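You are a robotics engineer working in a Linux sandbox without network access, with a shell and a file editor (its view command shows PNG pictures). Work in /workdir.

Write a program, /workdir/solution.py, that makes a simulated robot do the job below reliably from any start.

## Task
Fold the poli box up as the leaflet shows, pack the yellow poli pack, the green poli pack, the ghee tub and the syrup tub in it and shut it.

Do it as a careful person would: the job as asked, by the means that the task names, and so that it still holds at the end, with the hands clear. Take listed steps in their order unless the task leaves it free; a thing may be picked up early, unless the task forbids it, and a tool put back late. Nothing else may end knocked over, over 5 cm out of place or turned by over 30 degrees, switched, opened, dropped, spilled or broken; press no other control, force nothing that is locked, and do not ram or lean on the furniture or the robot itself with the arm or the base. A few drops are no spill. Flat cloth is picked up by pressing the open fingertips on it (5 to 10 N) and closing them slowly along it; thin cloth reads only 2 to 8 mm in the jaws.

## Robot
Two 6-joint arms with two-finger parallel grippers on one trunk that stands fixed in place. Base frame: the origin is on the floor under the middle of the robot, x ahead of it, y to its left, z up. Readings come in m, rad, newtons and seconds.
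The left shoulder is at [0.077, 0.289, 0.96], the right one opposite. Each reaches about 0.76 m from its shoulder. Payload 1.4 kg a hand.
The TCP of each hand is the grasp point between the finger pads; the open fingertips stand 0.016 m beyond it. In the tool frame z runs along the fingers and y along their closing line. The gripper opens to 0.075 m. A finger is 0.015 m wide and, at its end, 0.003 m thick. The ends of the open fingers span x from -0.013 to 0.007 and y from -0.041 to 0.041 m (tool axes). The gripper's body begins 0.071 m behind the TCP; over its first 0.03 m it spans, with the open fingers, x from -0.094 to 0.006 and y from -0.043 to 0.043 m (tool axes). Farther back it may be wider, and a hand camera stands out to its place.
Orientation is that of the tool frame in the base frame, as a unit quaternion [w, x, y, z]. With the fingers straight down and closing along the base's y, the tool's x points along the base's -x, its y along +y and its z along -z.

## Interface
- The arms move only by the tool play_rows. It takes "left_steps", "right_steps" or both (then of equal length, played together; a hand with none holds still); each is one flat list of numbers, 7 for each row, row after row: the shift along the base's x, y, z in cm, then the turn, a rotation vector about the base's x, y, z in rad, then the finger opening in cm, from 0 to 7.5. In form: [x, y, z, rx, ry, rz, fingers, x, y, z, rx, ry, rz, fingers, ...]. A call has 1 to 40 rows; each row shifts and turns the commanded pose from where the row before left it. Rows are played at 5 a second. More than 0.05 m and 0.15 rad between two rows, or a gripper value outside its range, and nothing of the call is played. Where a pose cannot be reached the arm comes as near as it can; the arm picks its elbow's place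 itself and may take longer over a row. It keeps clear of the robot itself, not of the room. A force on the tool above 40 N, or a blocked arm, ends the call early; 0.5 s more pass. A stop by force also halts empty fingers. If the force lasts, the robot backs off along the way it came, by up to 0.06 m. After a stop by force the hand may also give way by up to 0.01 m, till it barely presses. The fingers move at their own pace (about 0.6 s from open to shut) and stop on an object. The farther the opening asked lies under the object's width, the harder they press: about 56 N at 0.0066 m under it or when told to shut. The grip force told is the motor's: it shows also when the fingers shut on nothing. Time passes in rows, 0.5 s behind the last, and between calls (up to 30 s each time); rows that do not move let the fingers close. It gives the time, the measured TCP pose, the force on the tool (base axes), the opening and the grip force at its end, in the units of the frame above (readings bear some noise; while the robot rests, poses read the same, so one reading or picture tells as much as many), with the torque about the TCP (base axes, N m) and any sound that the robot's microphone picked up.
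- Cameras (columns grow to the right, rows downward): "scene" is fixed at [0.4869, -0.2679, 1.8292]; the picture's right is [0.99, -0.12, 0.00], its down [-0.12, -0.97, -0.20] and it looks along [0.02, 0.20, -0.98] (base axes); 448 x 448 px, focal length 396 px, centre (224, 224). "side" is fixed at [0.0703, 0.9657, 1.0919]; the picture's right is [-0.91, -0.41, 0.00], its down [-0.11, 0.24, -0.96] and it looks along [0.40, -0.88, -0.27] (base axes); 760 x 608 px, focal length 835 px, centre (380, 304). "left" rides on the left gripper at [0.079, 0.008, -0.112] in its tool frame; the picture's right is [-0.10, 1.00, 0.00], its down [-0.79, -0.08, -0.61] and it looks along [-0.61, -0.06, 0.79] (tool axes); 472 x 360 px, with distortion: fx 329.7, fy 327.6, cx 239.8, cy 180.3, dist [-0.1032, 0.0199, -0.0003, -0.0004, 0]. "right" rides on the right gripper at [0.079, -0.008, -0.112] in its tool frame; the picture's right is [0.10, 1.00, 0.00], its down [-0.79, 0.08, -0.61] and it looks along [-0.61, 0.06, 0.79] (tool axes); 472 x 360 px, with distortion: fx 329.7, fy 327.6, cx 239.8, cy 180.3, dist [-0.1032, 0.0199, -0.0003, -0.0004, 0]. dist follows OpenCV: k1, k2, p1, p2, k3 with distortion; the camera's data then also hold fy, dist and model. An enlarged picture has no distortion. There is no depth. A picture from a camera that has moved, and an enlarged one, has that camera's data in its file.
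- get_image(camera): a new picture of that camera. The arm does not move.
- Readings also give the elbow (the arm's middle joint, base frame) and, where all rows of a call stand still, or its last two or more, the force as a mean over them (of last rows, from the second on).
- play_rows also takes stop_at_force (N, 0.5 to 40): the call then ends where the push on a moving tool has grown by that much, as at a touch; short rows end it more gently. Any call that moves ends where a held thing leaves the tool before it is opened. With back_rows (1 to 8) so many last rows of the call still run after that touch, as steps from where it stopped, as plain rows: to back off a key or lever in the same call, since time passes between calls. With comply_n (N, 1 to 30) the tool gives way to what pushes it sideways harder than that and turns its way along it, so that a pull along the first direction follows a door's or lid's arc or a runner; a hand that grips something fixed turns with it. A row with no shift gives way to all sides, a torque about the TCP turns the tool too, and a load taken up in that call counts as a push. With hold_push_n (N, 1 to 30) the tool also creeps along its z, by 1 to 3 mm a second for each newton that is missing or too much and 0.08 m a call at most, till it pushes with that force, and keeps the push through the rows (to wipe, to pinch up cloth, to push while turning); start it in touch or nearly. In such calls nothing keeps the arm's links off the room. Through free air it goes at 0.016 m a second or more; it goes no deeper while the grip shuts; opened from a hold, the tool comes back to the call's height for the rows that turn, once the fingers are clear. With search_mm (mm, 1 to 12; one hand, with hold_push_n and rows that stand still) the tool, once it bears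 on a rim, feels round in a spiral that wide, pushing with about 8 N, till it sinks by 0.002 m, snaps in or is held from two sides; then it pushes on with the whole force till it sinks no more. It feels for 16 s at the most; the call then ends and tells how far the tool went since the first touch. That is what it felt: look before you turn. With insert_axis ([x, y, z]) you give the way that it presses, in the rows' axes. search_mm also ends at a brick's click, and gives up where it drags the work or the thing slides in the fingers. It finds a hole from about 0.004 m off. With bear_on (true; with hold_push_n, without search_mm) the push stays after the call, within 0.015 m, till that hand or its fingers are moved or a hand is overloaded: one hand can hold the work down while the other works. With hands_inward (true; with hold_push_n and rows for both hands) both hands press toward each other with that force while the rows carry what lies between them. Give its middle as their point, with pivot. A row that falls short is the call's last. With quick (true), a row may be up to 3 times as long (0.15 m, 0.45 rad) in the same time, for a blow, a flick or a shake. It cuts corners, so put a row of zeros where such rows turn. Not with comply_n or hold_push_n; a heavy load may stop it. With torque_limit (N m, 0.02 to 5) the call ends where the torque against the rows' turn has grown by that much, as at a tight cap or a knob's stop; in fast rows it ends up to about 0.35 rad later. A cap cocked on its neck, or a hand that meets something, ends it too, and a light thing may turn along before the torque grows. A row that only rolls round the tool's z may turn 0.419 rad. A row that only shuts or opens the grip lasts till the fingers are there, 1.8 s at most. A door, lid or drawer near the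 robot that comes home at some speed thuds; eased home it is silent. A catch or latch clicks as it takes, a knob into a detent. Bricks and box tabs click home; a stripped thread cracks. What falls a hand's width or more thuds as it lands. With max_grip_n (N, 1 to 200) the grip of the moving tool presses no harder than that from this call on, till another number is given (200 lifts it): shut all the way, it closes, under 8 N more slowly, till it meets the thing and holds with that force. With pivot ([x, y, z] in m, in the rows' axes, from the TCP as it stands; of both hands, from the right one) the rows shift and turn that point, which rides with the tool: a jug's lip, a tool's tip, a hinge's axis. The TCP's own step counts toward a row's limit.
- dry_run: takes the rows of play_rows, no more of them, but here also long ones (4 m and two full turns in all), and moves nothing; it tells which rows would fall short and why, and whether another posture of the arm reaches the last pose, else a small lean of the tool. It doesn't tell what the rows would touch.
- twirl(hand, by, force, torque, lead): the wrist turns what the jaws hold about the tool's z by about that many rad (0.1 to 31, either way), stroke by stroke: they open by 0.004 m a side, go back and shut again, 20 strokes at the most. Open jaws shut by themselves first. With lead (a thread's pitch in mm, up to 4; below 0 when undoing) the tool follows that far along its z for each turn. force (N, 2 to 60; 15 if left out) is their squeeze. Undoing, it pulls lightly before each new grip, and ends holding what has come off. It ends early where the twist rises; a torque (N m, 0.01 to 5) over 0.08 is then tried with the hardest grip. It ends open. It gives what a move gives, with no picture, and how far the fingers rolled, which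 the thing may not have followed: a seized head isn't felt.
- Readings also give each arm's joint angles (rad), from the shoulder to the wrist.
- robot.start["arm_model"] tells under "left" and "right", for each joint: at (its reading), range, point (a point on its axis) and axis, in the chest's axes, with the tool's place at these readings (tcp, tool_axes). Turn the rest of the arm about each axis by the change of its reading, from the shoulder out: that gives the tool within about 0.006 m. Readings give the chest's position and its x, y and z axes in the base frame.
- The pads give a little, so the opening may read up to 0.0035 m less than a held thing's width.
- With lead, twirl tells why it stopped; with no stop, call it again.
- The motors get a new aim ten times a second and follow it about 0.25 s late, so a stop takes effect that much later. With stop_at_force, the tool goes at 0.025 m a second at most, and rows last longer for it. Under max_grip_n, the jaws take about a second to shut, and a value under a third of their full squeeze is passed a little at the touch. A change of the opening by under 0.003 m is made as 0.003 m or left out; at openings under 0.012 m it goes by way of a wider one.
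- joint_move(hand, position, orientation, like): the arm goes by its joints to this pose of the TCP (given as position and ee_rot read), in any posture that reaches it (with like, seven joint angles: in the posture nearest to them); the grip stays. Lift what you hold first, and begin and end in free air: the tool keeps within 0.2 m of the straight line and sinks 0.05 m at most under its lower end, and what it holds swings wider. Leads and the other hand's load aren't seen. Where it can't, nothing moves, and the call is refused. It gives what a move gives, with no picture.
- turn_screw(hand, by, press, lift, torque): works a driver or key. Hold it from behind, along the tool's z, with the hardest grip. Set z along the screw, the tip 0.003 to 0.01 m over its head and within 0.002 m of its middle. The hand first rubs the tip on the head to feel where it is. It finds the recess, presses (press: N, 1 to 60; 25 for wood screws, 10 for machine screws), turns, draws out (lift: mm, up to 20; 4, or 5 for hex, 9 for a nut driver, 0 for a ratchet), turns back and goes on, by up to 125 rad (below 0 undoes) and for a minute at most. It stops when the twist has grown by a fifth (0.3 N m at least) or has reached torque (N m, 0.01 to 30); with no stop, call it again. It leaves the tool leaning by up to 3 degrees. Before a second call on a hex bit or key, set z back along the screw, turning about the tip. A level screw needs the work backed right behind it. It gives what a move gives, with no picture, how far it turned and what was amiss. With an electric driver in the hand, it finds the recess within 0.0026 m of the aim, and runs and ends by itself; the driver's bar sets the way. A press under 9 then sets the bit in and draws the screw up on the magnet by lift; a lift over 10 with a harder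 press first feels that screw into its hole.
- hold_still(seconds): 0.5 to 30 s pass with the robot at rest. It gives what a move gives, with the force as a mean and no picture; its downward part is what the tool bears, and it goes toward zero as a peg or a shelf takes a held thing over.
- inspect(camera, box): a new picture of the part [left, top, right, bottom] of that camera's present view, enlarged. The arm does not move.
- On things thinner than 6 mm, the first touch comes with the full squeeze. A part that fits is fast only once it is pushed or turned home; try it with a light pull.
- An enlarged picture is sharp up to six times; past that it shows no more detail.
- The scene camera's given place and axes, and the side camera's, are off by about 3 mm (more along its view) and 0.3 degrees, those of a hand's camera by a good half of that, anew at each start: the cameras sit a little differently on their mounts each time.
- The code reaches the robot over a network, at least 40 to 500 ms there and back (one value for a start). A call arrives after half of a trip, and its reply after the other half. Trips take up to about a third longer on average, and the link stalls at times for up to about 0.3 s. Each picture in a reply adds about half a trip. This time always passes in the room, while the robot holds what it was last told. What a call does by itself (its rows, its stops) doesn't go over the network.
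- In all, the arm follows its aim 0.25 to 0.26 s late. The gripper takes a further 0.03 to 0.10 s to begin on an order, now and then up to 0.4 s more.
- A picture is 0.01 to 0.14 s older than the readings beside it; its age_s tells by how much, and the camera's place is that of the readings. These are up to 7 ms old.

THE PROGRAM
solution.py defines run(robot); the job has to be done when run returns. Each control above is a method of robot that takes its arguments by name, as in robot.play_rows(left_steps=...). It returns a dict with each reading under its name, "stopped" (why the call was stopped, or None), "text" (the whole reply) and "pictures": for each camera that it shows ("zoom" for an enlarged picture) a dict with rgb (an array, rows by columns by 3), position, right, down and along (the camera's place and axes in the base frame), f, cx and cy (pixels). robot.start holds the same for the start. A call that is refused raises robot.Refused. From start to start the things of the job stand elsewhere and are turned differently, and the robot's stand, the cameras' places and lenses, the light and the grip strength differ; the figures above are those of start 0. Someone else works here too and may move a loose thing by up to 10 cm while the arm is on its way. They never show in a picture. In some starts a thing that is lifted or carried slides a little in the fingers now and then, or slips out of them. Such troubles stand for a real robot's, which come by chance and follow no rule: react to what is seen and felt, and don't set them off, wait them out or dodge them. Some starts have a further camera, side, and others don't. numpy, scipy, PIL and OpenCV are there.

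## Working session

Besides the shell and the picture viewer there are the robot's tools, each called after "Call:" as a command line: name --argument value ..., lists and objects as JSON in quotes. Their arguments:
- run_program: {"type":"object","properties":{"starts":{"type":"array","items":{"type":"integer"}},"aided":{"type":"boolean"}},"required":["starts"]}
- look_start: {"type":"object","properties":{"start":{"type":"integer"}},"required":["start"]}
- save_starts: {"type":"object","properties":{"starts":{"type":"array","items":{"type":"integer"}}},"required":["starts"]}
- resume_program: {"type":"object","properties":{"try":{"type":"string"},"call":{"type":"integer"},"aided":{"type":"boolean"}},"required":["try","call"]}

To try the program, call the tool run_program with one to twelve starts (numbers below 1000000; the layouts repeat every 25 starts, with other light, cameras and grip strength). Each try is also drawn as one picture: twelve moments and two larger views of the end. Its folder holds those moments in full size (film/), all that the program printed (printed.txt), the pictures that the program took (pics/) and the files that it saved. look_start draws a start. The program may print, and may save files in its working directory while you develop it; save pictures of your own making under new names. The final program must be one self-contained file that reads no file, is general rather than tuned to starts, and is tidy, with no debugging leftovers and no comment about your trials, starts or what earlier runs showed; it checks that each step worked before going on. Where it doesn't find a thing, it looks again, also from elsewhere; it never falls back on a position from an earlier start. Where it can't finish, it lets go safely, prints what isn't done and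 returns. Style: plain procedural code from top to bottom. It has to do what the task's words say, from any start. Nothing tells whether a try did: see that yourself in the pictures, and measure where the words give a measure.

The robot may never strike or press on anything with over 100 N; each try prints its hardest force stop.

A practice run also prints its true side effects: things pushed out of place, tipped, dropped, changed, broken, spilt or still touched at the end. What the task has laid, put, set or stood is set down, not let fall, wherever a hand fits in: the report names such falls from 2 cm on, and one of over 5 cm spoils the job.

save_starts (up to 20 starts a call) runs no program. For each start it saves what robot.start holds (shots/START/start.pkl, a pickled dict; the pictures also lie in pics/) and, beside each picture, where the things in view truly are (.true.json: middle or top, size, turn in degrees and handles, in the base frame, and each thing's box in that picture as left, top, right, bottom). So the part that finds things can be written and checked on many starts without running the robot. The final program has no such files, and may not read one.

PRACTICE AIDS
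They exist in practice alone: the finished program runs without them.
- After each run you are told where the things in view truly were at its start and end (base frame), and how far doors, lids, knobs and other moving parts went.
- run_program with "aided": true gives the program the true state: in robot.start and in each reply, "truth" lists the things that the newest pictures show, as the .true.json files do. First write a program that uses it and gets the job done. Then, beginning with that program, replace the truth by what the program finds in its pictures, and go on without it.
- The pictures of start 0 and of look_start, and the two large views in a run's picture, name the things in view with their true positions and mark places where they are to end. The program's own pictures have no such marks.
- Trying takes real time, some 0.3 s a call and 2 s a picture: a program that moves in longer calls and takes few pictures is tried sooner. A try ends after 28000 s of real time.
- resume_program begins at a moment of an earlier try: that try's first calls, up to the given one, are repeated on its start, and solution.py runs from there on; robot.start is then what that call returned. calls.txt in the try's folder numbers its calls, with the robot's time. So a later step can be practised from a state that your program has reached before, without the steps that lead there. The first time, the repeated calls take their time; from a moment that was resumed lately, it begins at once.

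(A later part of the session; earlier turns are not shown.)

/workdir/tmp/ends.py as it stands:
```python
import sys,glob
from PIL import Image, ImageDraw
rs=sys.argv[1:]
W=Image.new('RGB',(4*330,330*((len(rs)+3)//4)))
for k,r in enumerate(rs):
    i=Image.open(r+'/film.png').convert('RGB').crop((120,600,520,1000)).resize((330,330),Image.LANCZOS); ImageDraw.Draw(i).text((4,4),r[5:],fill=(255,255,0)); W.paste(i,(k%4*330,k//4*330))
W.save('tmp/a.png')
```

Call:
run_program --starts '[2000,2007,2014,2021,2028,2035,2042,2049,2056,2063]'

```text
start 2000: the program ran to its end; ended at 1865 s after 570 calls; force stops 0; side effects: none; picture: runs/140_start2000/film.png
truly, at the start (base frame, m): poli box middle [0.373, 0.09, 0.741], turned 49.0 degrees; poli pack middle [0.678, -0.099, 0.757], turned -55.0 degrees; poli box inside top [0.372, 0.091, 0.743], turned 49.0 degrees; poli pack middle [0.612, -0.145, 0.757], turned -55.0 degrees; ghee tub middle [0.516, -0.156, 0.759], turned -55.0 degrees; syrup tub middle [0.568, -0.23, 0.759], turned -55.0 degrees; poli box left side middle [0.297, 0.003, 0.741], turned to 0.0 degrees (shut 90.0, open 0.0); poli box left back ear middle [0.207, 0.082, 0.741], turned to 0.0 degrees (shut 90.0, open 0.0); poli box back wall middle [0.282, 0.17, 0.741], turned to -0.0 degrees (shut 90.0, open 0.0); poli box left lid wing middle [0.123, 0.168, 0.741], turned to 0.0 degrees (shut 90.0, open 0.0); poli box left front ear middle [0.39, -0.077, 0.741], turned to -0.0 degrees (shut 90.0, open 0.0); poli box lid middle [0.195, 0.245, 0.741], turned to 0.0 degrees (shut 90.0, open 0.0); poli box front wall middle [0.464, 0.011, 0.741], turned to -0.0 degrees (shut 90.0, open 0.0); poli box right side middle [0.449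, 0.178, 0.741], turned to 0.0 degrees (shut 90.0, open 0.0); poli box right back ear middle [0.358, 0.256, 0.741], turned to 0.0 degrees (shut 90.0, open 0.0); poli box wall top middle [0.485, -0.007, 0.741], turned to -0.0 degrees (shut 90.0, open 0.0)
truly, at the end (base frame, m): poli box middle [0.458, 0.073, 0.741], turned 137.0 degrees; poli pack middle [0.487, 0.104, 0.756], turned 139.0 degrees; poli box inside top [0.457, 0.072, 0.743], turned 137.0 degrees; poli pack middle [0.451, 0.061, 0.756], turned 137.0 degrees; ghee tub middle [0.438, -0.001, 0.758], turned -13.0 degrees; syrup tub middle [0.387, 0.049, 0.758], turned 138.0 degrees
truly, parts that move: poli box left side turns from 90 (shut) to 0 (open) degrees: 0 at the start, 0 to 160.3 on the way, 90.1 at the end; poli box left back ear turns from 90 (shut) to 0 (open) degrees: 0 at the start, -76.9 to 157.7 on the way, 89.4 at the end; poli box back wall turns from 90 (shut) to 0 (open) degrees: -0 at the start, -5.6 to 90.5 on the way, 87.5 at the end; poli box left lid wing turns from 90 (shut) to 0 (open) degrees: 0 at the start, 0 to 160.8 on the way, 93.8 at the end; poli box left front ear turns from 90 (shut) to 0 (open) degrees: -0 at the start, -77 to 158 on the way, 89.6 at the end; poli box lid turns from 90 (shut) to 0 (open) degrees: 0 at the start, -1.1 to 94.6 on the way, 94.5 at the end; poli box front wall turns from 90 (shut) to 0 (open) degrees: -0 at the start, -2.9 to 90.4 on the way, 89.4 at the end; poli box right side turns from 90 (shut) to 0 (open) degrees: 0 at the start, 0 to 160 on the way, 89.6 at the end
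setback: stopped in row 4 (right hand): the held thing left the tool; the commanded pose is now the measured one

start 2007: the program ran to its end; ended at 1291 s after 325 calls; force stops 0; side effects: none; picture: runs/140_start2007/film.png
truly, at the start (base frame, m): poli box middle [0.359, -0.152, 0.741], turned 3.0 degrees; poli pack middle [0.31, -0.517, 0.757], turned 92.0 degrees; poli box inside top [0.359, -0.15, 0.743], turned 3.0 degrees; poli pack middle [0.39, -0.514, 0.757], turned 92.0 degrees; ghee tub middle [0.476, -0.556, 0.759], turned 92.0 degrees; syrup tub middle [0.473, -0.466, 0.759], turned 92.0 degrees; poli box left back ear middle [0.237, -0.038, 0.741], turned to 0.0 degrees (shut 90.0, open 0.0); poli box back wall middle [0.352, -0.031, 0.741], turned to -0.0 degrees (shut 90.0, open 0.0); poli box inner wall middle [0.369, -0.327, 0.741], turned to 0.0 degrees (shut 90.0, open 0.0); poli box left lid wing middle [0.24, 0.081, 0.741], turned to 0.0 degrees (shut 90.0, open 0.0); poli box wall top middle [0.367, -0.3, 0.741], turned to -0.0 degrees (shut 90.0, open 0.0); poli box lid middle [0.346, 0.084, 0.741], turned to 0.0 degrees (shut 90.0, open 0.0); order tray middle [0.395, -0.514, 0.746], turned 92.0 degrees; poli box front wall middle [0.366, -0.273, 0.741], turned to -0.0 degrees (shut 90.0, open 0.0); poli box left side middle [0.244, -0.158, 0.741], turned to 0.0 degrees (shut 90.0, open 0.0); poli box left front ear middle [0.251, -0.281, 0.741], turned to -0.0 degrees (shut 90.0, open 0.0)
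truly, at the end (base frame, m): poli box middle [0.387, -0.133, 0.741], turned 16.0 degrees; poli pack middle [0.31, -0.517, 0.757], turned 92.0 degrees; poli box inside top [0.387, -0.131, 0.743], turned 16.0 degrees; poli pack middle [0.39, -0.514, 0.757], turned 92.0 degrees; ghee tub middle [0.476, -0.556, 0.759], turned 92.0 degrees; syrup tub middle [0.473, -0.466, 0.759], turned 92.0 degrees; poli box lid flap middle [0.313, 0.133, 0.915], turned to -6.8 degrees (shut 90.0, open 0.0)
truly, parts that move: poli box left back ear turns from 90 (shut) to 0 (open) degrees: 0 at the start, -50.8 to 157.9 on the way, 90 at the end; poli box back wall turns from 90 (shut) to 0 (open) degrees: -0 at the start, -2.3 to 90.5 on the way, 35.1 at the end; poli box inner wall turns from 90 (shut) to 0 (open) degrees: 0 at the start, 0 to 106.6 on the way, 89.5 at the end; poli box left lid wing turns from 90 (shut) to 0 (open) degrees: 0 at the start, 0 to 0.2 on the way, 0.2 at the end; poli box wall top turns from 90 (shut) to 0 (open) degrees: -0 at the start, -0.1 to 89.8 on the way, 89.7 at the end; poli box lid turns from 90 (shut) to 0 (open) degrees: 0 at the start, -1 to 16.8 on the way, 11.8 at the end; poli box front wall turns from 90 (shut) to 0 (open) degrees: -0 at the start, -0.1 to 90.7 on the way, 89.4 at the end; poli box left side turns from 90 (shut) to 0 (open) degrees: 0 at the start, 0 to 152.3 on the way, 90.9 at the end
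setback: there is no room for it
setback: there is no room for it
setback: there is no room for it
setback: there is no room for it
setback: there is no room for it
setback: there is no room for it
setback: there is no room for it
setback: there is no room for it
setback: there is no room for it
setback: there is no room for it
setback: there is no room for it
setback: there is no room for it
setback: there is no room for it
Stopped, as the left lid wing will not stay folded - not done: fold the lid, pack the goods, shut the box

start 2014: the program ran to its end; ended at 2207 s after 672 calls; force stops 0; side effects: none; picture: runs/140_start2014/film.png
truly, at the start (base frame, m): poli box middle [0.289, 0.214, 0.741], turned 35.0 degrees; poli pack middle [0.549, 0.02, 0.757], turned -47.0 degrees; poli box inside top [0.288, 0.215, 0.743], turned 35.0 degrees; poli pack middle [0.491, -0.035, 0.757], turned -47.0 degrees; ghee tub middle [0.399, -0.061, 0.759], turned -47.0 degrees; syrup tub middle [0.461, -0.126, 0.759], turned -47.0 degrees; poli box front wall middle [0.359, 0.115, 0.741], turned to -0.0 degrees (shut 90.0, open 0.0); poli box right side middle [0.384, 0.28, 0.741], turned to 0.0 degrees (shut 90.0, open 0.0); poli box wall top middle [0.374, 0.092, 0.741], turned to -0.0 degrees (shut 90.0, open 0.0); poli box right front ear middle [0.454, 0.18, 0.741], turned to -0.0 degrees (shut 90.0, open 0.0); poli box inner wall middle [0.39, 0.07, 0.741], turned to 0.0 degrees (shut 90.0, open 0.0); poli box left side middle [0.194, 0.147, 0.741], turned to 0.0 degrees (shut 90.0, open 0.0); poli box left front ear middle [0.265, 0.047, 0.741], turned to -0.0 degrees (shut 90.0, open 0.0); poli box back wall middle [0.22, 0.312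, 0.741], turned to -0.0 degrees (shut 90.0, open 0.0); poli box right back ear middle [0.314, 0.378, 0.741], turned to 0.0 degrees (shut 90.0, open 0.0); box leaflet middle [0.491, 0.452, 0.873], turned -30.0 degrees
truly, at the end (base frame, m): poli box middle [0.332, 0.252, 0.741], turned -164.0 degrees; poli pack middle [0.387, 0.26, 0.756], turned -74.0 degrees; poli box inside top [0.333, 0.25, 0.743], turned -164.0 degrees; poli pack middle [0.332, 0.244, 0.756], turned -75.0 degrees; ghee tub middle [0.295, 0.191, 0.758], turned 43.0 degrees; syrup tub middle [0.277, 0.263, 0.758], turned 105.0 degrees
truly, parts that move: poli box front wall turns from 90 (shut) to 0 (open) degrees: -0 at the start, -2 to 90.5 on the way, 89.4 at the end; poli box right side turns from 90 (shut) to 0 (open) degrees: 0 at the start, 0 to 159.9 on the way, 89.5 at the end; poli box wall top turns from 90 (shut) to 0 (open) degrees: -0 at the start, -0.1 to 89.9 on the way, 88.8 at the end; poli box right front ear turns from 90 (shut) to 0 (open) degrees: -0 at the start, -75.7 to 154.5 on the way, 89.6 at the end; poli box inner wall turns from 90 (shut) to 0 (open) degrees: 0 at the start, 0 to 108.7 on the way, 90.3 at the end; poli box left side turns from 90 (shut) to 0 (open) degrees: 0 at the start, 0 to 160.4 on the way, 89.8 at the end; poli box left front ear turns from 90 (shut) to 0 (open) degrees: -0 at the start, -77.3 to 157.5 on the way, 89.6 at the end; poli box back wall turns from 90 (shut) to 0 (open) degrees: -0 at the start, -4.9 to 90.5 on the way, 88.1 at the end
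setback: the yellow poli pack is not in the hand
setback: stopped in row 7 (right hand): the held thing left the tool; the commanded pose is now the measured one

start 2021: the program ran to its end; ended at 1849 s after 533 calls; force stops 0; side effects: none; picture: runs/140_start2021/film.png
truly, at the start (base frame, m): poli box middle [0.387, 0.096, 0.741], turned 49.0 degrees; poli pack middle [0.577, -0.236, 0.757], turned 149.0 degrees; poli box inside top [0.386, 0.097, 0.743], turned 49.0 degrees; poli pack middle [0.619, -0.168, 0.757], turned 149.0 degrees; ghee tub middle [0.702, -0.118, 0.759], turned 149.0 degrees; syrup tub middle [0.625, -0.072, 0.759], turned 149.0 degrees; poli box back wall middle [0.296, 0.176, 0.741], turned to -0.0 degrees (shut 90.0, open 0.0); poli box left back ear middle [0.221, 0.089, 0.741], turned to 0.0 degrees (shut 90.0, open 0.0); poli box left side middle [0.311, 0.009, 0.741], turned to 0.0 degrees (shut 90.0, open 0.0); poli box right back ear middle [0.373, 0.262, 0.741], turned to 0.0 degrees (shut 90.0, open 0.0); poli box right side middle [0.463, 0.183, 0.741], turned to 0.0 degrees (shut 90.0, open 0.0); poli box lid middle [0.21, 0.252, 0.741], turned to 0.0 degrees (shut 90.0, open 0.0); poli box left lid wing middle [0.137, 0.174, 0.741], turned to 0.0 degrees (shut 90.0, open 0.0); poli box front wall middle [0.478, 0.016, 0.741], turned to -0.0 degrees (shut 90.0, open 0.0); poli box left front ear middle [0.403, -0.072, 0.741], turned to -0.0 degrees (shut 90.0, open 0.0); poli box wall top middle [0.499, -0.002, 0.741], turned to -0.0 degrees (shut 90.0, open 0.0)
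truly, at the end (base frame, m): poli box middle [0.455, 0.061, 0.741], turned 140.0 degrees; poli pack middle [0.485, 0.098, 0.756], turned -38.0 degrees; poli box inside top [0.454, 0.06, 0.743], turned 140.0 degrees; poli pack middle [0.449, 0.053, 0.756], turned -40.0 degrees; ghee tub middle [0.446, -0.003, 0.758], turned 108.0 degrees; syrup tub middle [0.387, 0.039, 0.758], turned 134.0 degrees
truly, parts that move: poli box back wall turns from 90 (shut) to 0 (open) degrees: -0 at the start, -2.2 to 90.5 on the way, 87.5 at the end; poli box left back ear turns from 90 (shut) to 0 (open) degrees: 0 at the start, -54.8 to 154.8 on the way, 89.4 at the end; poli box left side turns from 90 (shut) to 0 (open) degrees: 0 at the start, 0 to 153.4 on the way, 89.6 at the end; poli box right back ear turns from 90 (shut) to 0 (open) degrees: 0 at the start, -76.8 to 156.3 on the way, 89.5 at the end; poli box right side turns from 90 (shut) to 0 (open) degrees: 0 at the start, 0 to 160.3 on the way, 89.6 at the end; poli box lid turns from 90 (shut) to 0 (open) degrees: 0 at the start, -0.2 to 94.5 on the way, 94.5 at the end; poli box left lid wing turns from 90 (shut) to 0 (open) degrees: 0 at the start, 0 to 157.9 on the way, 92 at the end; poli box front wall turns from 90 (shut) to 0 (open) degrees: -0 at the start, -1.9 to 90.6 on the way, 89.4 at the end

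start 2028: the program ran to its end; ended at 652 s after 185 calls; force stops 0; side effects: none; picture: runs/140_start2028/film.png
truly, at the start (base frame, m): poli box middle [0.401, 0.271, 0.741], turned 36.0 degrees; poli pack middle [0.54, -0.074, 0.757], turned 122.0 degrees; poli box inside top [0.4, 0.273, 0.743], turned 36.0 degrees; poli pack middle [0.607, -0.032, 0.757], turned 122.0 degrees; ghee tub middle [0.703, -0.024, 0.759], turned 122.0 degrees; syrup tub middle [0.655, 0.052, 0.759], turned 122.0 degrees; poli box left side middle [0.308, 0.203, 0.741], turned to 0.0 degrees (shut 90.0, open 0.0); poli box left back ear middle [0.237, 0.3, 0.741], turned to 0.0 degrees (shut 90.0, open 0.0); poli box back wall middle [0.329, 0.368, 0.741], turned to -0.0 degrees (shut 90.0, open 0.0); poli box left front ear middle [0.38, 0.104, 0.741], turned to -0.0 degrees (shut 90.0, open 0.0); poli box front wall middle [0.472, 0.174, 0.741], turned to -0.0 degrees (shut 90.0, open 0.0); poli box wall top middle [0.489, 0.152, 0.741], turned to -0.0 degrees (shut 90.0, open 0.0); poli box right side middle [0.494, 0.34, 0.741], turned to 0.0 degrees (shut 90.0, open 0.0); poli box left lid wing middle [0.174, 0.401, 0.741], turned to 0.0 degrees (shut 90.0, open 0.0); poli box right back ear middle [0.423, 0.436, 0.741], turned to 0.0 degrees (shut 90.0, open 0.0); poli box inner wall middle [0.505, 0.13, 0.741], turned to 0.0 degrees (shut 90.0, open 0.0)
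truly, at the end (base frame, m): poli box middle [0.394, 0.223, 0.741], turned 30.0 degrees; poli pack middle [0.541, -0.078, 0.757], turned 122.0 degrees; poli box inside top [0.393, 0.225, 0.743], turned 30.0 degrees; poli pack middle [0.609, -0.036, 0.757], turned 122.0 degrees; ghee tub middle [0.705, -0.029, 0.759], turned 122.0 degrees; syrup tub middle [0.657, 0.047, 0.759], turned 122.0 degrees
truly, parts that move: poli box left side turns from 90 (shut) to 0 (open) degrees: 0 at the start, 0 to 38.1 on the way, 15.4 at the end; poli box left back ear turns from 90 (shut) to 0 (open) degrees: 0 at the start, 0 to 0.1 on the way, 0 at the end; poli box back wall turns from 90 (shut) to 0 (open) degrees: -0 at the start, -0 to 0.1 on the way, -0 at the end; poli box left front ear turns from 90 (shut) to 0 (open) degrees: -0 at the start, -0 to -0 on the way, -0 at the end; poli box front wall turns from 90 (shut) to 0 (open) degrees: -0 at the start, -0 to 0.1 on the way, 0 at the end; poli box wall top turns from 90 (shut) to 0 (open) degrees: -0 at the start, -0 to -0 on the way, -0 at the end; poli box right side turns from 90 (shut) to 0 (open) degrees: 0 at the start, 0 to 160 on the way, 90 at the end; poli box left lid wing turns from 90 (shut) to 0 (open) degrees: 0 at the start, 0 to 0.1 on the way, 0.1 at the end
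setback: there is no room for it
setback: there is no room for it
setback: there is no room for it
setback: there is no room for it
setback: there is no room for it
setback: there is no room for it
setback: there is no room for it
setback: there is no room for it
setback: there is no room for it
setback: there is no room for it
setback: there is no room for it
setback: there is no room for it
setback: there is no room for it
Stopped, as the left side will not stay folded - not done: fold up the sides, fold in the ears, lock the front wall, fold the lid, pack the goods, shut the box

start 2035: the program ran to its end; ended at 1783 s after 540 calls; force stops 0; side effects: none; picture: runs/140_start2035/film.png
truly, at the start (base frame, m): poli box middle [0.496, 0.251, 0.741], turned -8.0 degrees; poli pack middle [0.376, -0.034, 0.757], turned 7.0 degrees; poli box inside top [0.496, 0.252, 0.743], turned -8.0 degrees; poli pack middle [0.386, -0.113, 0.757], turned 7.0 degrees; ghee tub middle [0.352, -0.203, 0.759], turned 7.0 degrees; syrup tub middle [0.441, -0.192, 0.759], turned 7.0 degrees; poli box left front ear middle [0.364, 0.146, 0.741], turned to -0.0 degrees (shut 90.0, open 0.0); order tray middle [0.386, -0.118, 0.746], turned 7.0 degrees; poli box inner wall middle [0.471, 0.077, 0.741], turned to 0.0 degrees (shut 90.0, open 0.0); poli box wall top middle [0.474, 0.104, 0.741], turned to -0.0 degrees (shut 90.0, open 0.0); poli box front wall middle [0.478, 0.131, 0.741], turned to -0.0 degrees (shut 90.0, open 0.0); poli box left side middle [0.382, 0.267, 0.741], turned to 0.0 degrees (shut 90.0, open 0.0); poli box right front ear middle [0.592, 0.113, 0.741], turned to -0.0 degrees (shut 90.0, open 0.0); poli box left back ear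 middle [0.399, 0.386, 0.741], turned to 0.0 degrees (shut 90.0, open 0.0); poli box right side middle [0.61, 0.234, 0.741], turned to 0.0 degrees (shut 90.0, open 0.0); poli box back wall middle [0.514, 0.37, 0.741], turned to -0.0 degrees (shut 90.0, open 0.0)
truly, at the end (base frame, m): poli box middle [0.349, 0.198, 0.741], turned 173.0 degrees; poli pack middle [0.403, 0.179, 0.756], turned -96.0 degrees; poli box inside top [0.349, 0.196, 0.743], turned 173.0 degrees; poli pack middle [0.348, 0.191, 0.756], turned 84.0 degrees; ghee tub middle [0.294, 0.157, 0.758], turned -97.0 degrees; syrup tub middle [0.304, 0.23, 0.758], turned -96.0 degrees
truly, parts that move: poli box left front ear turns from 90 (shut) to 0 (open) degrees: -0 at the start, -77.6 to 157.6 on the way, 89.6 at the end; poli box inner wall turns from 90 (shut) to 0 (open) degrees: 0 at the start, 0 to 106.1 on the way, 87.2 at the end; poli box wall top turns from 90 (shut) to 0 (open) degrees: -0 at the start, -0.1 to 92.5 on the way, 92 at the end; poli box front wall turns from 90 (shut) to 0 (open) degrees: -0 at the start, -2.3 to 90.3 on the way, 89.4 at the end; poli box left side turns from 90 (shut) to 0 (open) degrees: 0 at the start, 0 to 160.5 on the way, 90.5 at the end; poli box right front ear turns from 90 (shut) to 0 (open) degrees: -0 at the start, -75.1 to 153.7 on the way, 89.6 at the end; poli box left back ear turns from 90 (shut) to 0 (open) degrees: 0 at the start, -77.5 to 158.7 on the way, 89.5 at the end; poli box right side turns from 90 (shut) to 0 (open) degrees: 0 at the start, 0 to 159.7 on the way, 90.7 at the end

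start 2042: the program ran to its end; ended at 1741 s after 528 calls; force stops 1, the hardest at 40 N; side effects: none; picture: runs/140_start2042/film.png
truly, at the start (base frame, m): poli box middle [0.457, 0.105, 0.741], turned 74.0 degrees; poli pack middle [0.738, -0.088, 0.757], turned -34.0 degrees; poli box inside top [0.455, 0.105, 0.743], turned 74.0 degrees; poli pack middle [0.693, -0.154, 0.757], turned -34.0 degrees; ghee tub middle [0.608, -0.199, 0.759], turned -34.0 degrees; syrup tub middle [0.683, -0.25, 0.759], turned -34.0 degrees; poli box back wall middle [0.341, 0.138, 0.741], turned to -0.0 degrees (shut 90.0, open 0.0); poli box left back ear middle [0.31, 0.026, 0.741], turned to 0.0 degrees (shut 90.0, open 0.0); poli box lid middle [0.229, 0.169, 0.741], turned to -0.0 degrees (shut 90.0, open 0.0); poli box left lid wing middle [0.198, 0.068, 0.741], turned to 0.0 degrees (shut 90.0, open 0.0); poli box left side middle [0.425, -0.007, 0.741], turned to 0.0 degrees (shut 90.0, open 0.0); poli box right back ear middle [0.373, 0.249, 0.741], turned to 0.0 degrees (shut 90.0, open 0.0); poli box right lid wing middle [0.255, 0.272, 0.741], turned to 0.0 degrees (shut 90.0, open 0.0); poli box left front ear middle [0.543, -0.04, 0.741], turned to -0.0 degrees (shut 90.0, open 0.0); poli box right side middle [0.488, 0.216, 0.741], turned to 0.0 degrees (shut 90.0, open 0.0); poli box lid flap middle [0.123, 0.199, 0.741], turned to 0.0 degrees (shut 90.0, open 0.0)
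truly, at the end (base frame, m): poli box middle [0.366, 0.105, 0.741], turned 166.0 degrees; poli pack middle [0.377, 0.146, 0.756], turned -15.0 degrees; poli box inside top [0.366, 0.103, 0.743], turned 166.0 degrees; poli pack middle [0.361, 0.092, 0.756], turned 165.0 degrees; ghee tub middle [0.384, 0.036, 0.758], turned -74.0 degrees; syrup tub middle [0.311, 0.053, 0.758], turned 165.0 degrees
truly, parts that move: poli box back wall turns from 90 (shut) to 0 (open) degrees: -0 at the start, -2.3 to 90.5 on the way, 87.5 at the end; poli box left back ear turns from 90 (shut) to 0 (open) degrees: 0 at the start, -75.1 to 156.1 on the way, 89.5 at the end; poli box lid turns from 90 (shut) to 0 (open) degrees: -0 at the start, -1.6 to 94.6 on the way, 94.5 at the end; poli box left lid wing turns from 90 (shut) to 0 (open) degrees: 0 at the start, 0 to 159.1 on the way, 93 at the end; poli box left side turns from 90 (shut) to 0 (open) degrees: 0 at the start, 0 to 159.7 on the way, 91.2 at the end; poli box right back ear turns from 90 (shut) to 0 (open) degrees: 0 at the start, -77.3 to 157.7 on the way, 89.4 at the end; poli box right lid wing turns from 90 (shut) to 0 (open) degrees: 0 at the start, 0 to 158.2 on the way, 92.6 at the end; poli box left front ear turns from 90 (shut) to 0 (open) degrees: -0 at the start, -75.1 to 151.8 on the way, 89.6 at the end
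setback: stopped in row 7 (left hand): the force on the tool passed its limit at 40 N (the readings are from after the stop); the commanded pose is now the measured one

start 2049: the program ran to its end; ended at 1850 s after 521 calls; force stops 0; side effects: none; picture: runs/140_start2049/film.png
truly, at the start (base frame, m): poli box middle [0.255, 0.182, 0.741], turned 34.0 degrees; poli pack middle [0.585, 0.006, 0.757], turned -49.0 degrees; poli box inside top [0.254, 0.183, 0.743], turned 34.0 degrees; poli pack middle [0.524, -0.046, 0.757], turned -49.0 degrees; ghee tub middle [0.43, -0.068, 0.759], turned -49.0 degrees; syrup tub middle [0.489, -0.136, 0.759], turned -49.0 degrees; poli box right front ear middle [0.42, 0.146, 0.741], turned to -0.0 degrees (shut 90.0, open 0.0); poli box right side middle [0.351, 0.247, 0.741], turned to 0.0 degrees (shut 90.0, open 0.0); poli box front wall middle [0.324, 0.082, 0.741], turned to -0.0 degrees (shut 90.0, open 0.0); poli box wall top middle [0.339, 0.06, 0.741], turned to -0.0 degrees (shut 90.0, open 0.0); poli box inner wall middle [0.354, 0.037, 0.741], turned to 0.0 degrees (shut 90.0, open 0.0); poli box right back ear middle [0.283, 0.346, 0.741], turned to 0.0 degrees (shut 90.0, open 0.0); poli box left front ear middle [0.229, 0.016, 0.741], turned to -0.0 degrees (shut 90.0, open 0.0); poli box back wall middle [0.187, 0.282, 0.741], turned to -0.0 degrees (shut 90.0, open 0.0); poli box left side middle [0.16, 0.117, 0.741], turned to 0.0 degrees (shut 90.0, open 0.0); box leaflet middle [0.531, 0.41, 0.873], turned -36.0 degrees
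truly, at the end (base frame, m): poli box middle [0.457, 0.205, 0.741], turned 143.0 degrees; poli pack middle [0.48, 0.24, 0.756], turned 143.0 degrees; poli pack middle [0.446, 0.193, 0.756], turned 143.0 degrees; ghee tub middle [0.442, 0.13, 0.758], turned -98.0 degrees; syrup tub middle [0.386, 0.177, 0.758], turned 24.0 degrees
truly, parts that move: poli box right front ear turns from 90 (shut) to 0 (open) degrees: -0 at the start, -76.8 to 158.5 on the way, 89.6 at the end; poli box right side turns from 90 (shut) to 0 (open) degrees: 0 at the start, 0 to 160.2 on the way, 89.6 at the end; poli box front wall turns from 90 (shut) to 0 (open) degrees: -0 at the start, -0.3 to 90.6 on the way, 89.4 at the end; poli box wall top turns from 90 (shut) to 0 (open) degrees: -0 at the start, -0.1 to 91.1 on the way, 90.6 at the end; poli box inner wall turns from 90 (shut) to 0 (open) degrees: 0 at the start, 0 to 109.2 on the way, 88.5 at the end; poli box right back ear turns from 90 (shut) to 0 (open) degrees: 0 at the start, -76.7 to 144.7 on the way, 89.4 at the end; poli box left front ear turns from 90 (shut) to 0 (open) degrees: -0 at the start, -76 to 157.8 on the way, 89.6 at the end; poli box back wall turns from 90 (shut) to 0 (open) degrees: -0 at the start, -5.3 to 90.5 on the way, 87.5 at the end

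start 2056: the program ran to its end; ended at 1946 s after 550 calls; force stops 0; side effects: none; picture: runs/140_start2056/film.png
truly, at the start (base frame, m): poli box middle [0.398, 0.191, 0.741], turned 31.0 degrees; poli pack middle [0.706, 0.018, 0.757], turned -38.0 degrees; poli box inside top [0.398, 0.192, 0.743], turned 31.0 degrees; poli pack middle [0.657, -0.045, 0.757], turned -38.0 degrees; ghee tub middle [0.57, -0.085, 0.759], turned -38.0 degrees; syrup tub middle [0.641, -0.14, 0.759], turned -38.0 degrees; poli box left side middle [0.3, 0.131, 0.741], turned to 0.0 degrees (shut 90.0, open 0.0); poli box left back ear middle [0.237, 0.234, 0.741], turned to 0.0 degrees (shut 90.0, open 0.0); poli box left front ear middle [0.363, 0.026, 0.741], turned to -0.0 degrees (shut 90.0, open 0.0); poli box back wall middle [0.336, 0.294, 0.741], turned to -0.0 degrees (shut 90.0, open 0.0); poli box front wall middle [0.461, 0.088, 0.741], turned to -0.0 degrees (shut 90.0, open 0.0); poli box wall top middle [0.475, 0.064, 0.741], turned to -0.0 degrees (shut 90.0, open 0.0); poli box inner wall middle [0.489, 0.041, 0.741], turned to 0.0 degrees (shut 90.0, open 0.0); poli box right side middle [0.497, 0.251, 0.741], turned to 0.0 degrees (shut 90.0, open 0.0); poli box left lid wing middle [0.184, 0.341, 0.741], turned to 0.0 degrees (shut 90.0, open 0.0); poli box right back ear middle [0.435, 0.354, 0.741], turned to 0.0 degrees (shut 90.0, open 0.0)
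truly, at the end (base frame, m): poli box middle [0.338, 0.121, 0.741], turned 179.0 degrees; poli pack middle [0.349, 0.163, 0.756], turned -1.0 degrees; poli box inside top [0.338, 0.119, 0.743], turned 179.0 degrees; poli pack middle [0.333, 0.107, 0.756], turned 179.0 degrees; ghee tub middle [0.377, 0.05, 0.758], turned -90.0 degrees; syrup tub middle [0.306, 0.054, 0.758], turned -89.0 degrees
truly, parts that move: poli box left side turns from 90 (shut) to 0 (open) degrees: 0 at the start, 0 to 158.6 on the way, 91.2 at the end; poli box left back ear turns from 90 (shut) to 0 (open) degrees: 0 at the start, -71.5 to 153.5 on the way, 89.9 at the end; poli box left front ear turns from 90 (shut) to 0 (open) degrees: -0 at the start, -71.6 to 158.1 on the way, 89.6 at the end; poli box back wall turns from 90 (shut) to 0 (open) degrees: -0 at the start, -2.5 to 90.5 on the way, 88.1 at the end; poli box front wall turns from 90 (shut) to 0 (open) degrees: -0 at the start, -3.6 to 90.3 on the way, 89.4 at the end; poli box wall top turns from 90 (shut) to 0 (open) degrees: -0 at the start, -0.2 to 91.4 on the way, 90.1 at the end; poli box inner wall turns from 90 (shut) to 0 (open) degrees: 0 at the start, 0 to 109.4 on the way, 89.1 at the end; poli box right side turns from 90 (shut) to 0 (open) degrees: 0 at the start, 0 to 159.8 on the way, 89.5 at the end

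start 2063: the program ran to its end; ended at 1898 s after 578 calls; force stops 0; side effects: none; picture: runs/140_start2063/film.png
truly, at the start (base frame, m): poli box middle [0.256, 0.18, 0.741], turned 57.0 degrees; poli pack middle [0.614, 0.087, 0.757], turned -37.0 degrees; poli box inside top [0.254, 0.181, 0.743], turned 57.0 degrees; poli pack middle [0.566, 0.023, 0.757], turned -37.0 degrees; ghee tub middle [0.48, -0.019, 0.759], turned -37.0 degrees; syrup tub middle [0.552, -0.072, 0.759], turned -37.0 degrees; poli box right front ear middle [0.421, 0.211, 0.741], turned to -0.0 degrees (shut 90.0, open 0.0); poli box front wall middle [0.357, 0.115, 0.741], turned to -0.0 degrees (shut 90.0, open 0.0); poli box right side middle [0.318, 0.277, 0.741], turned to 0.0 degrees (shut 90.0, open 0.0); poli box left front ear middle [0.297, 0.017, 0.741], turned to -0.0 degrees (shut 90.0, open 0.0); poli box wall top middle [0.38, 0.1, 0.741], turned to -0.0 degrees (shut 90.0, open 0.0); poli box inner wall middle [0.403, 0.086, 0.741], turned to 0.0 degrees (shut 90.0, open 0.0); poli box left side middle [0.193, 0.082, 0.741], turned to 0.0 degrees (shut 90.0, open 0.0); poli box right back ear middle [0.217, 0.342, 0.741], turned to 0.0 degrees (shut 90.0, open 0.0); poli box back wall middle [0.154, 0.245, 0.741], turned to -0.0 degrees (shut 90.0, open 0.0); box leaflet middle [0.533, 0.439, 0.873], turned -42.0 degrees
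truly, at the end (base frame, m): poli box middle [0.313, 0.292, 0.741], turned -172.0 degrees; poli pack middle [0.308, 0.336, 0.756], turned -173.0 degrees; poli box inside top [0.313, 0.29, 0.743], turned -172.0 degrees; poli pack middle [0.32, 0.278, 0.756], turned -173.0 degrees; ghee tub middle [0.358, 0.233, 0.758], turned -112.0 degrees; syrup tub middle [0.289, 0.224, 0.758], turned -56.0 degrees
truly, parts that move: poli box right front ear turns from 90 (shut) to 0 (open) degrees: -0 at the start, -74.3 to 158.3 on the way, 89.6 at the end; poli box front wall turns from 90 (shut) to 0 (open) degrees: -0 at the start, -0.9 to 90.6 on the way, 89.4 at the end; poli box right side turns from 90 (shut) to 0 (open) degrees: 0 at the start, 0 to 159.5 on the way, 90.8 at the end; poli box left front ear turns from 90 (shut) to 0 (open) degrees: -0 at the start, -74.4 to 138.6 on the way, 89.6 at the end; poli box wall top turns from 90 (shut) to 0 (open) degrees: -0 at the start, -0.1 to 89.5 on the way, 89.1 at the end; poli box inner wall turns from 90 (shut) to 0 (open) degrees: 0 at the start, 0 to 109.4 on the way, 90 at the end; poli box left side turns from 90 (shut) to 0 (open) degrees: 0 at the start, 0 to 159.5 on the way, 89.8 at the end; poli box right back ear turns from 90 (shut) to 0 (open) degrees: 0 at the start, -74.3 to 156.9 on the way, 89.5 at the end
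```

```bash
cd /workdir; cmp solution.py runs/140_start2000/solution.py && echo "same file as tried"; grep -c "DBG\|truth\|open(\|pickle" solution.py; python3 tmp/ends.py runs/140_start*
```

```text
same file as tried
0
```

View /workdir/tmp/a.png

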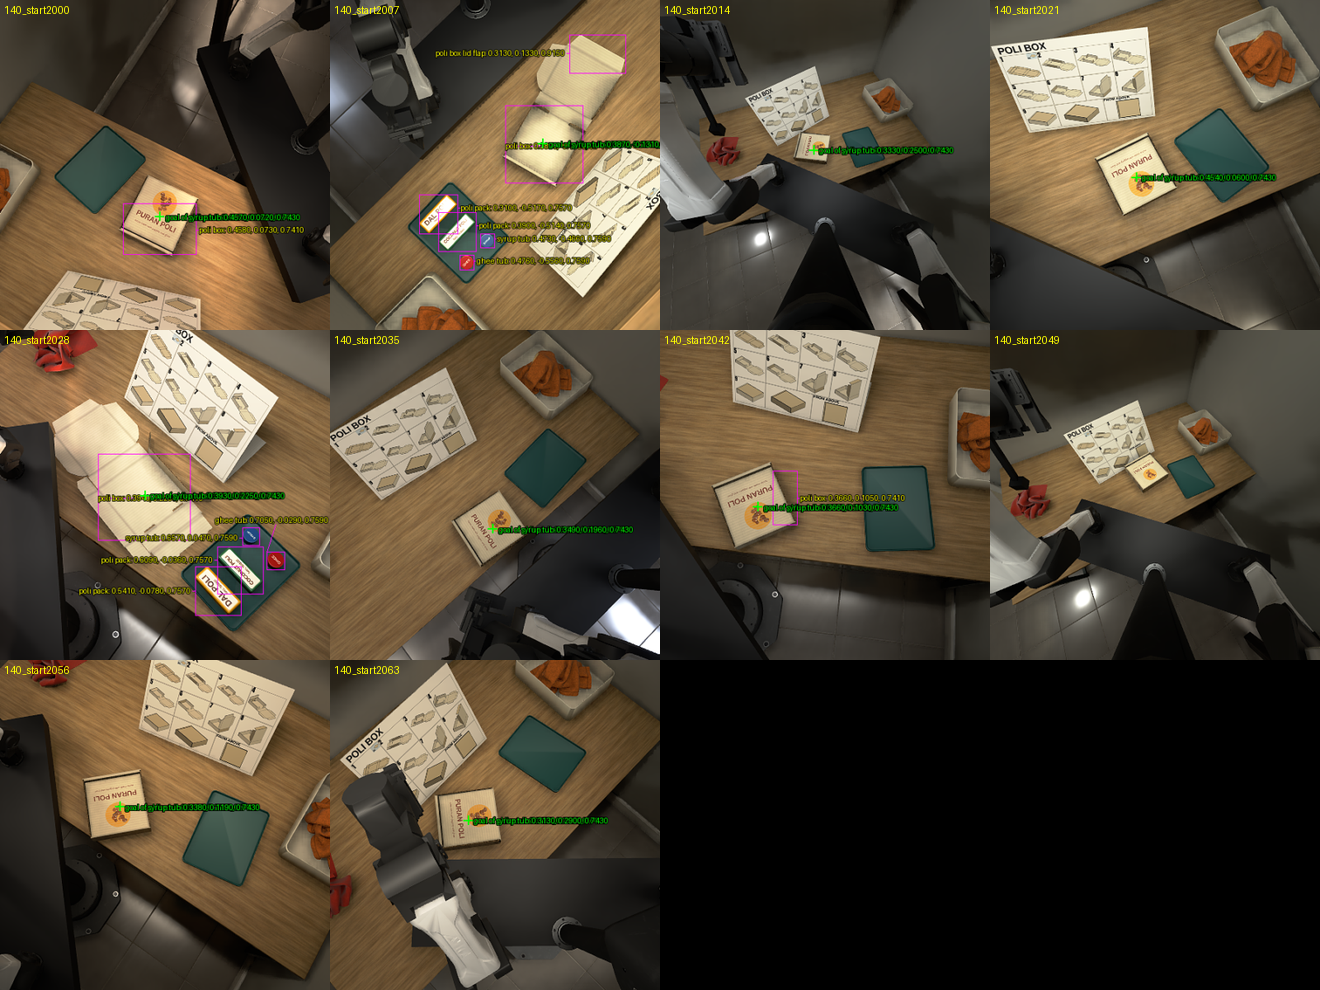

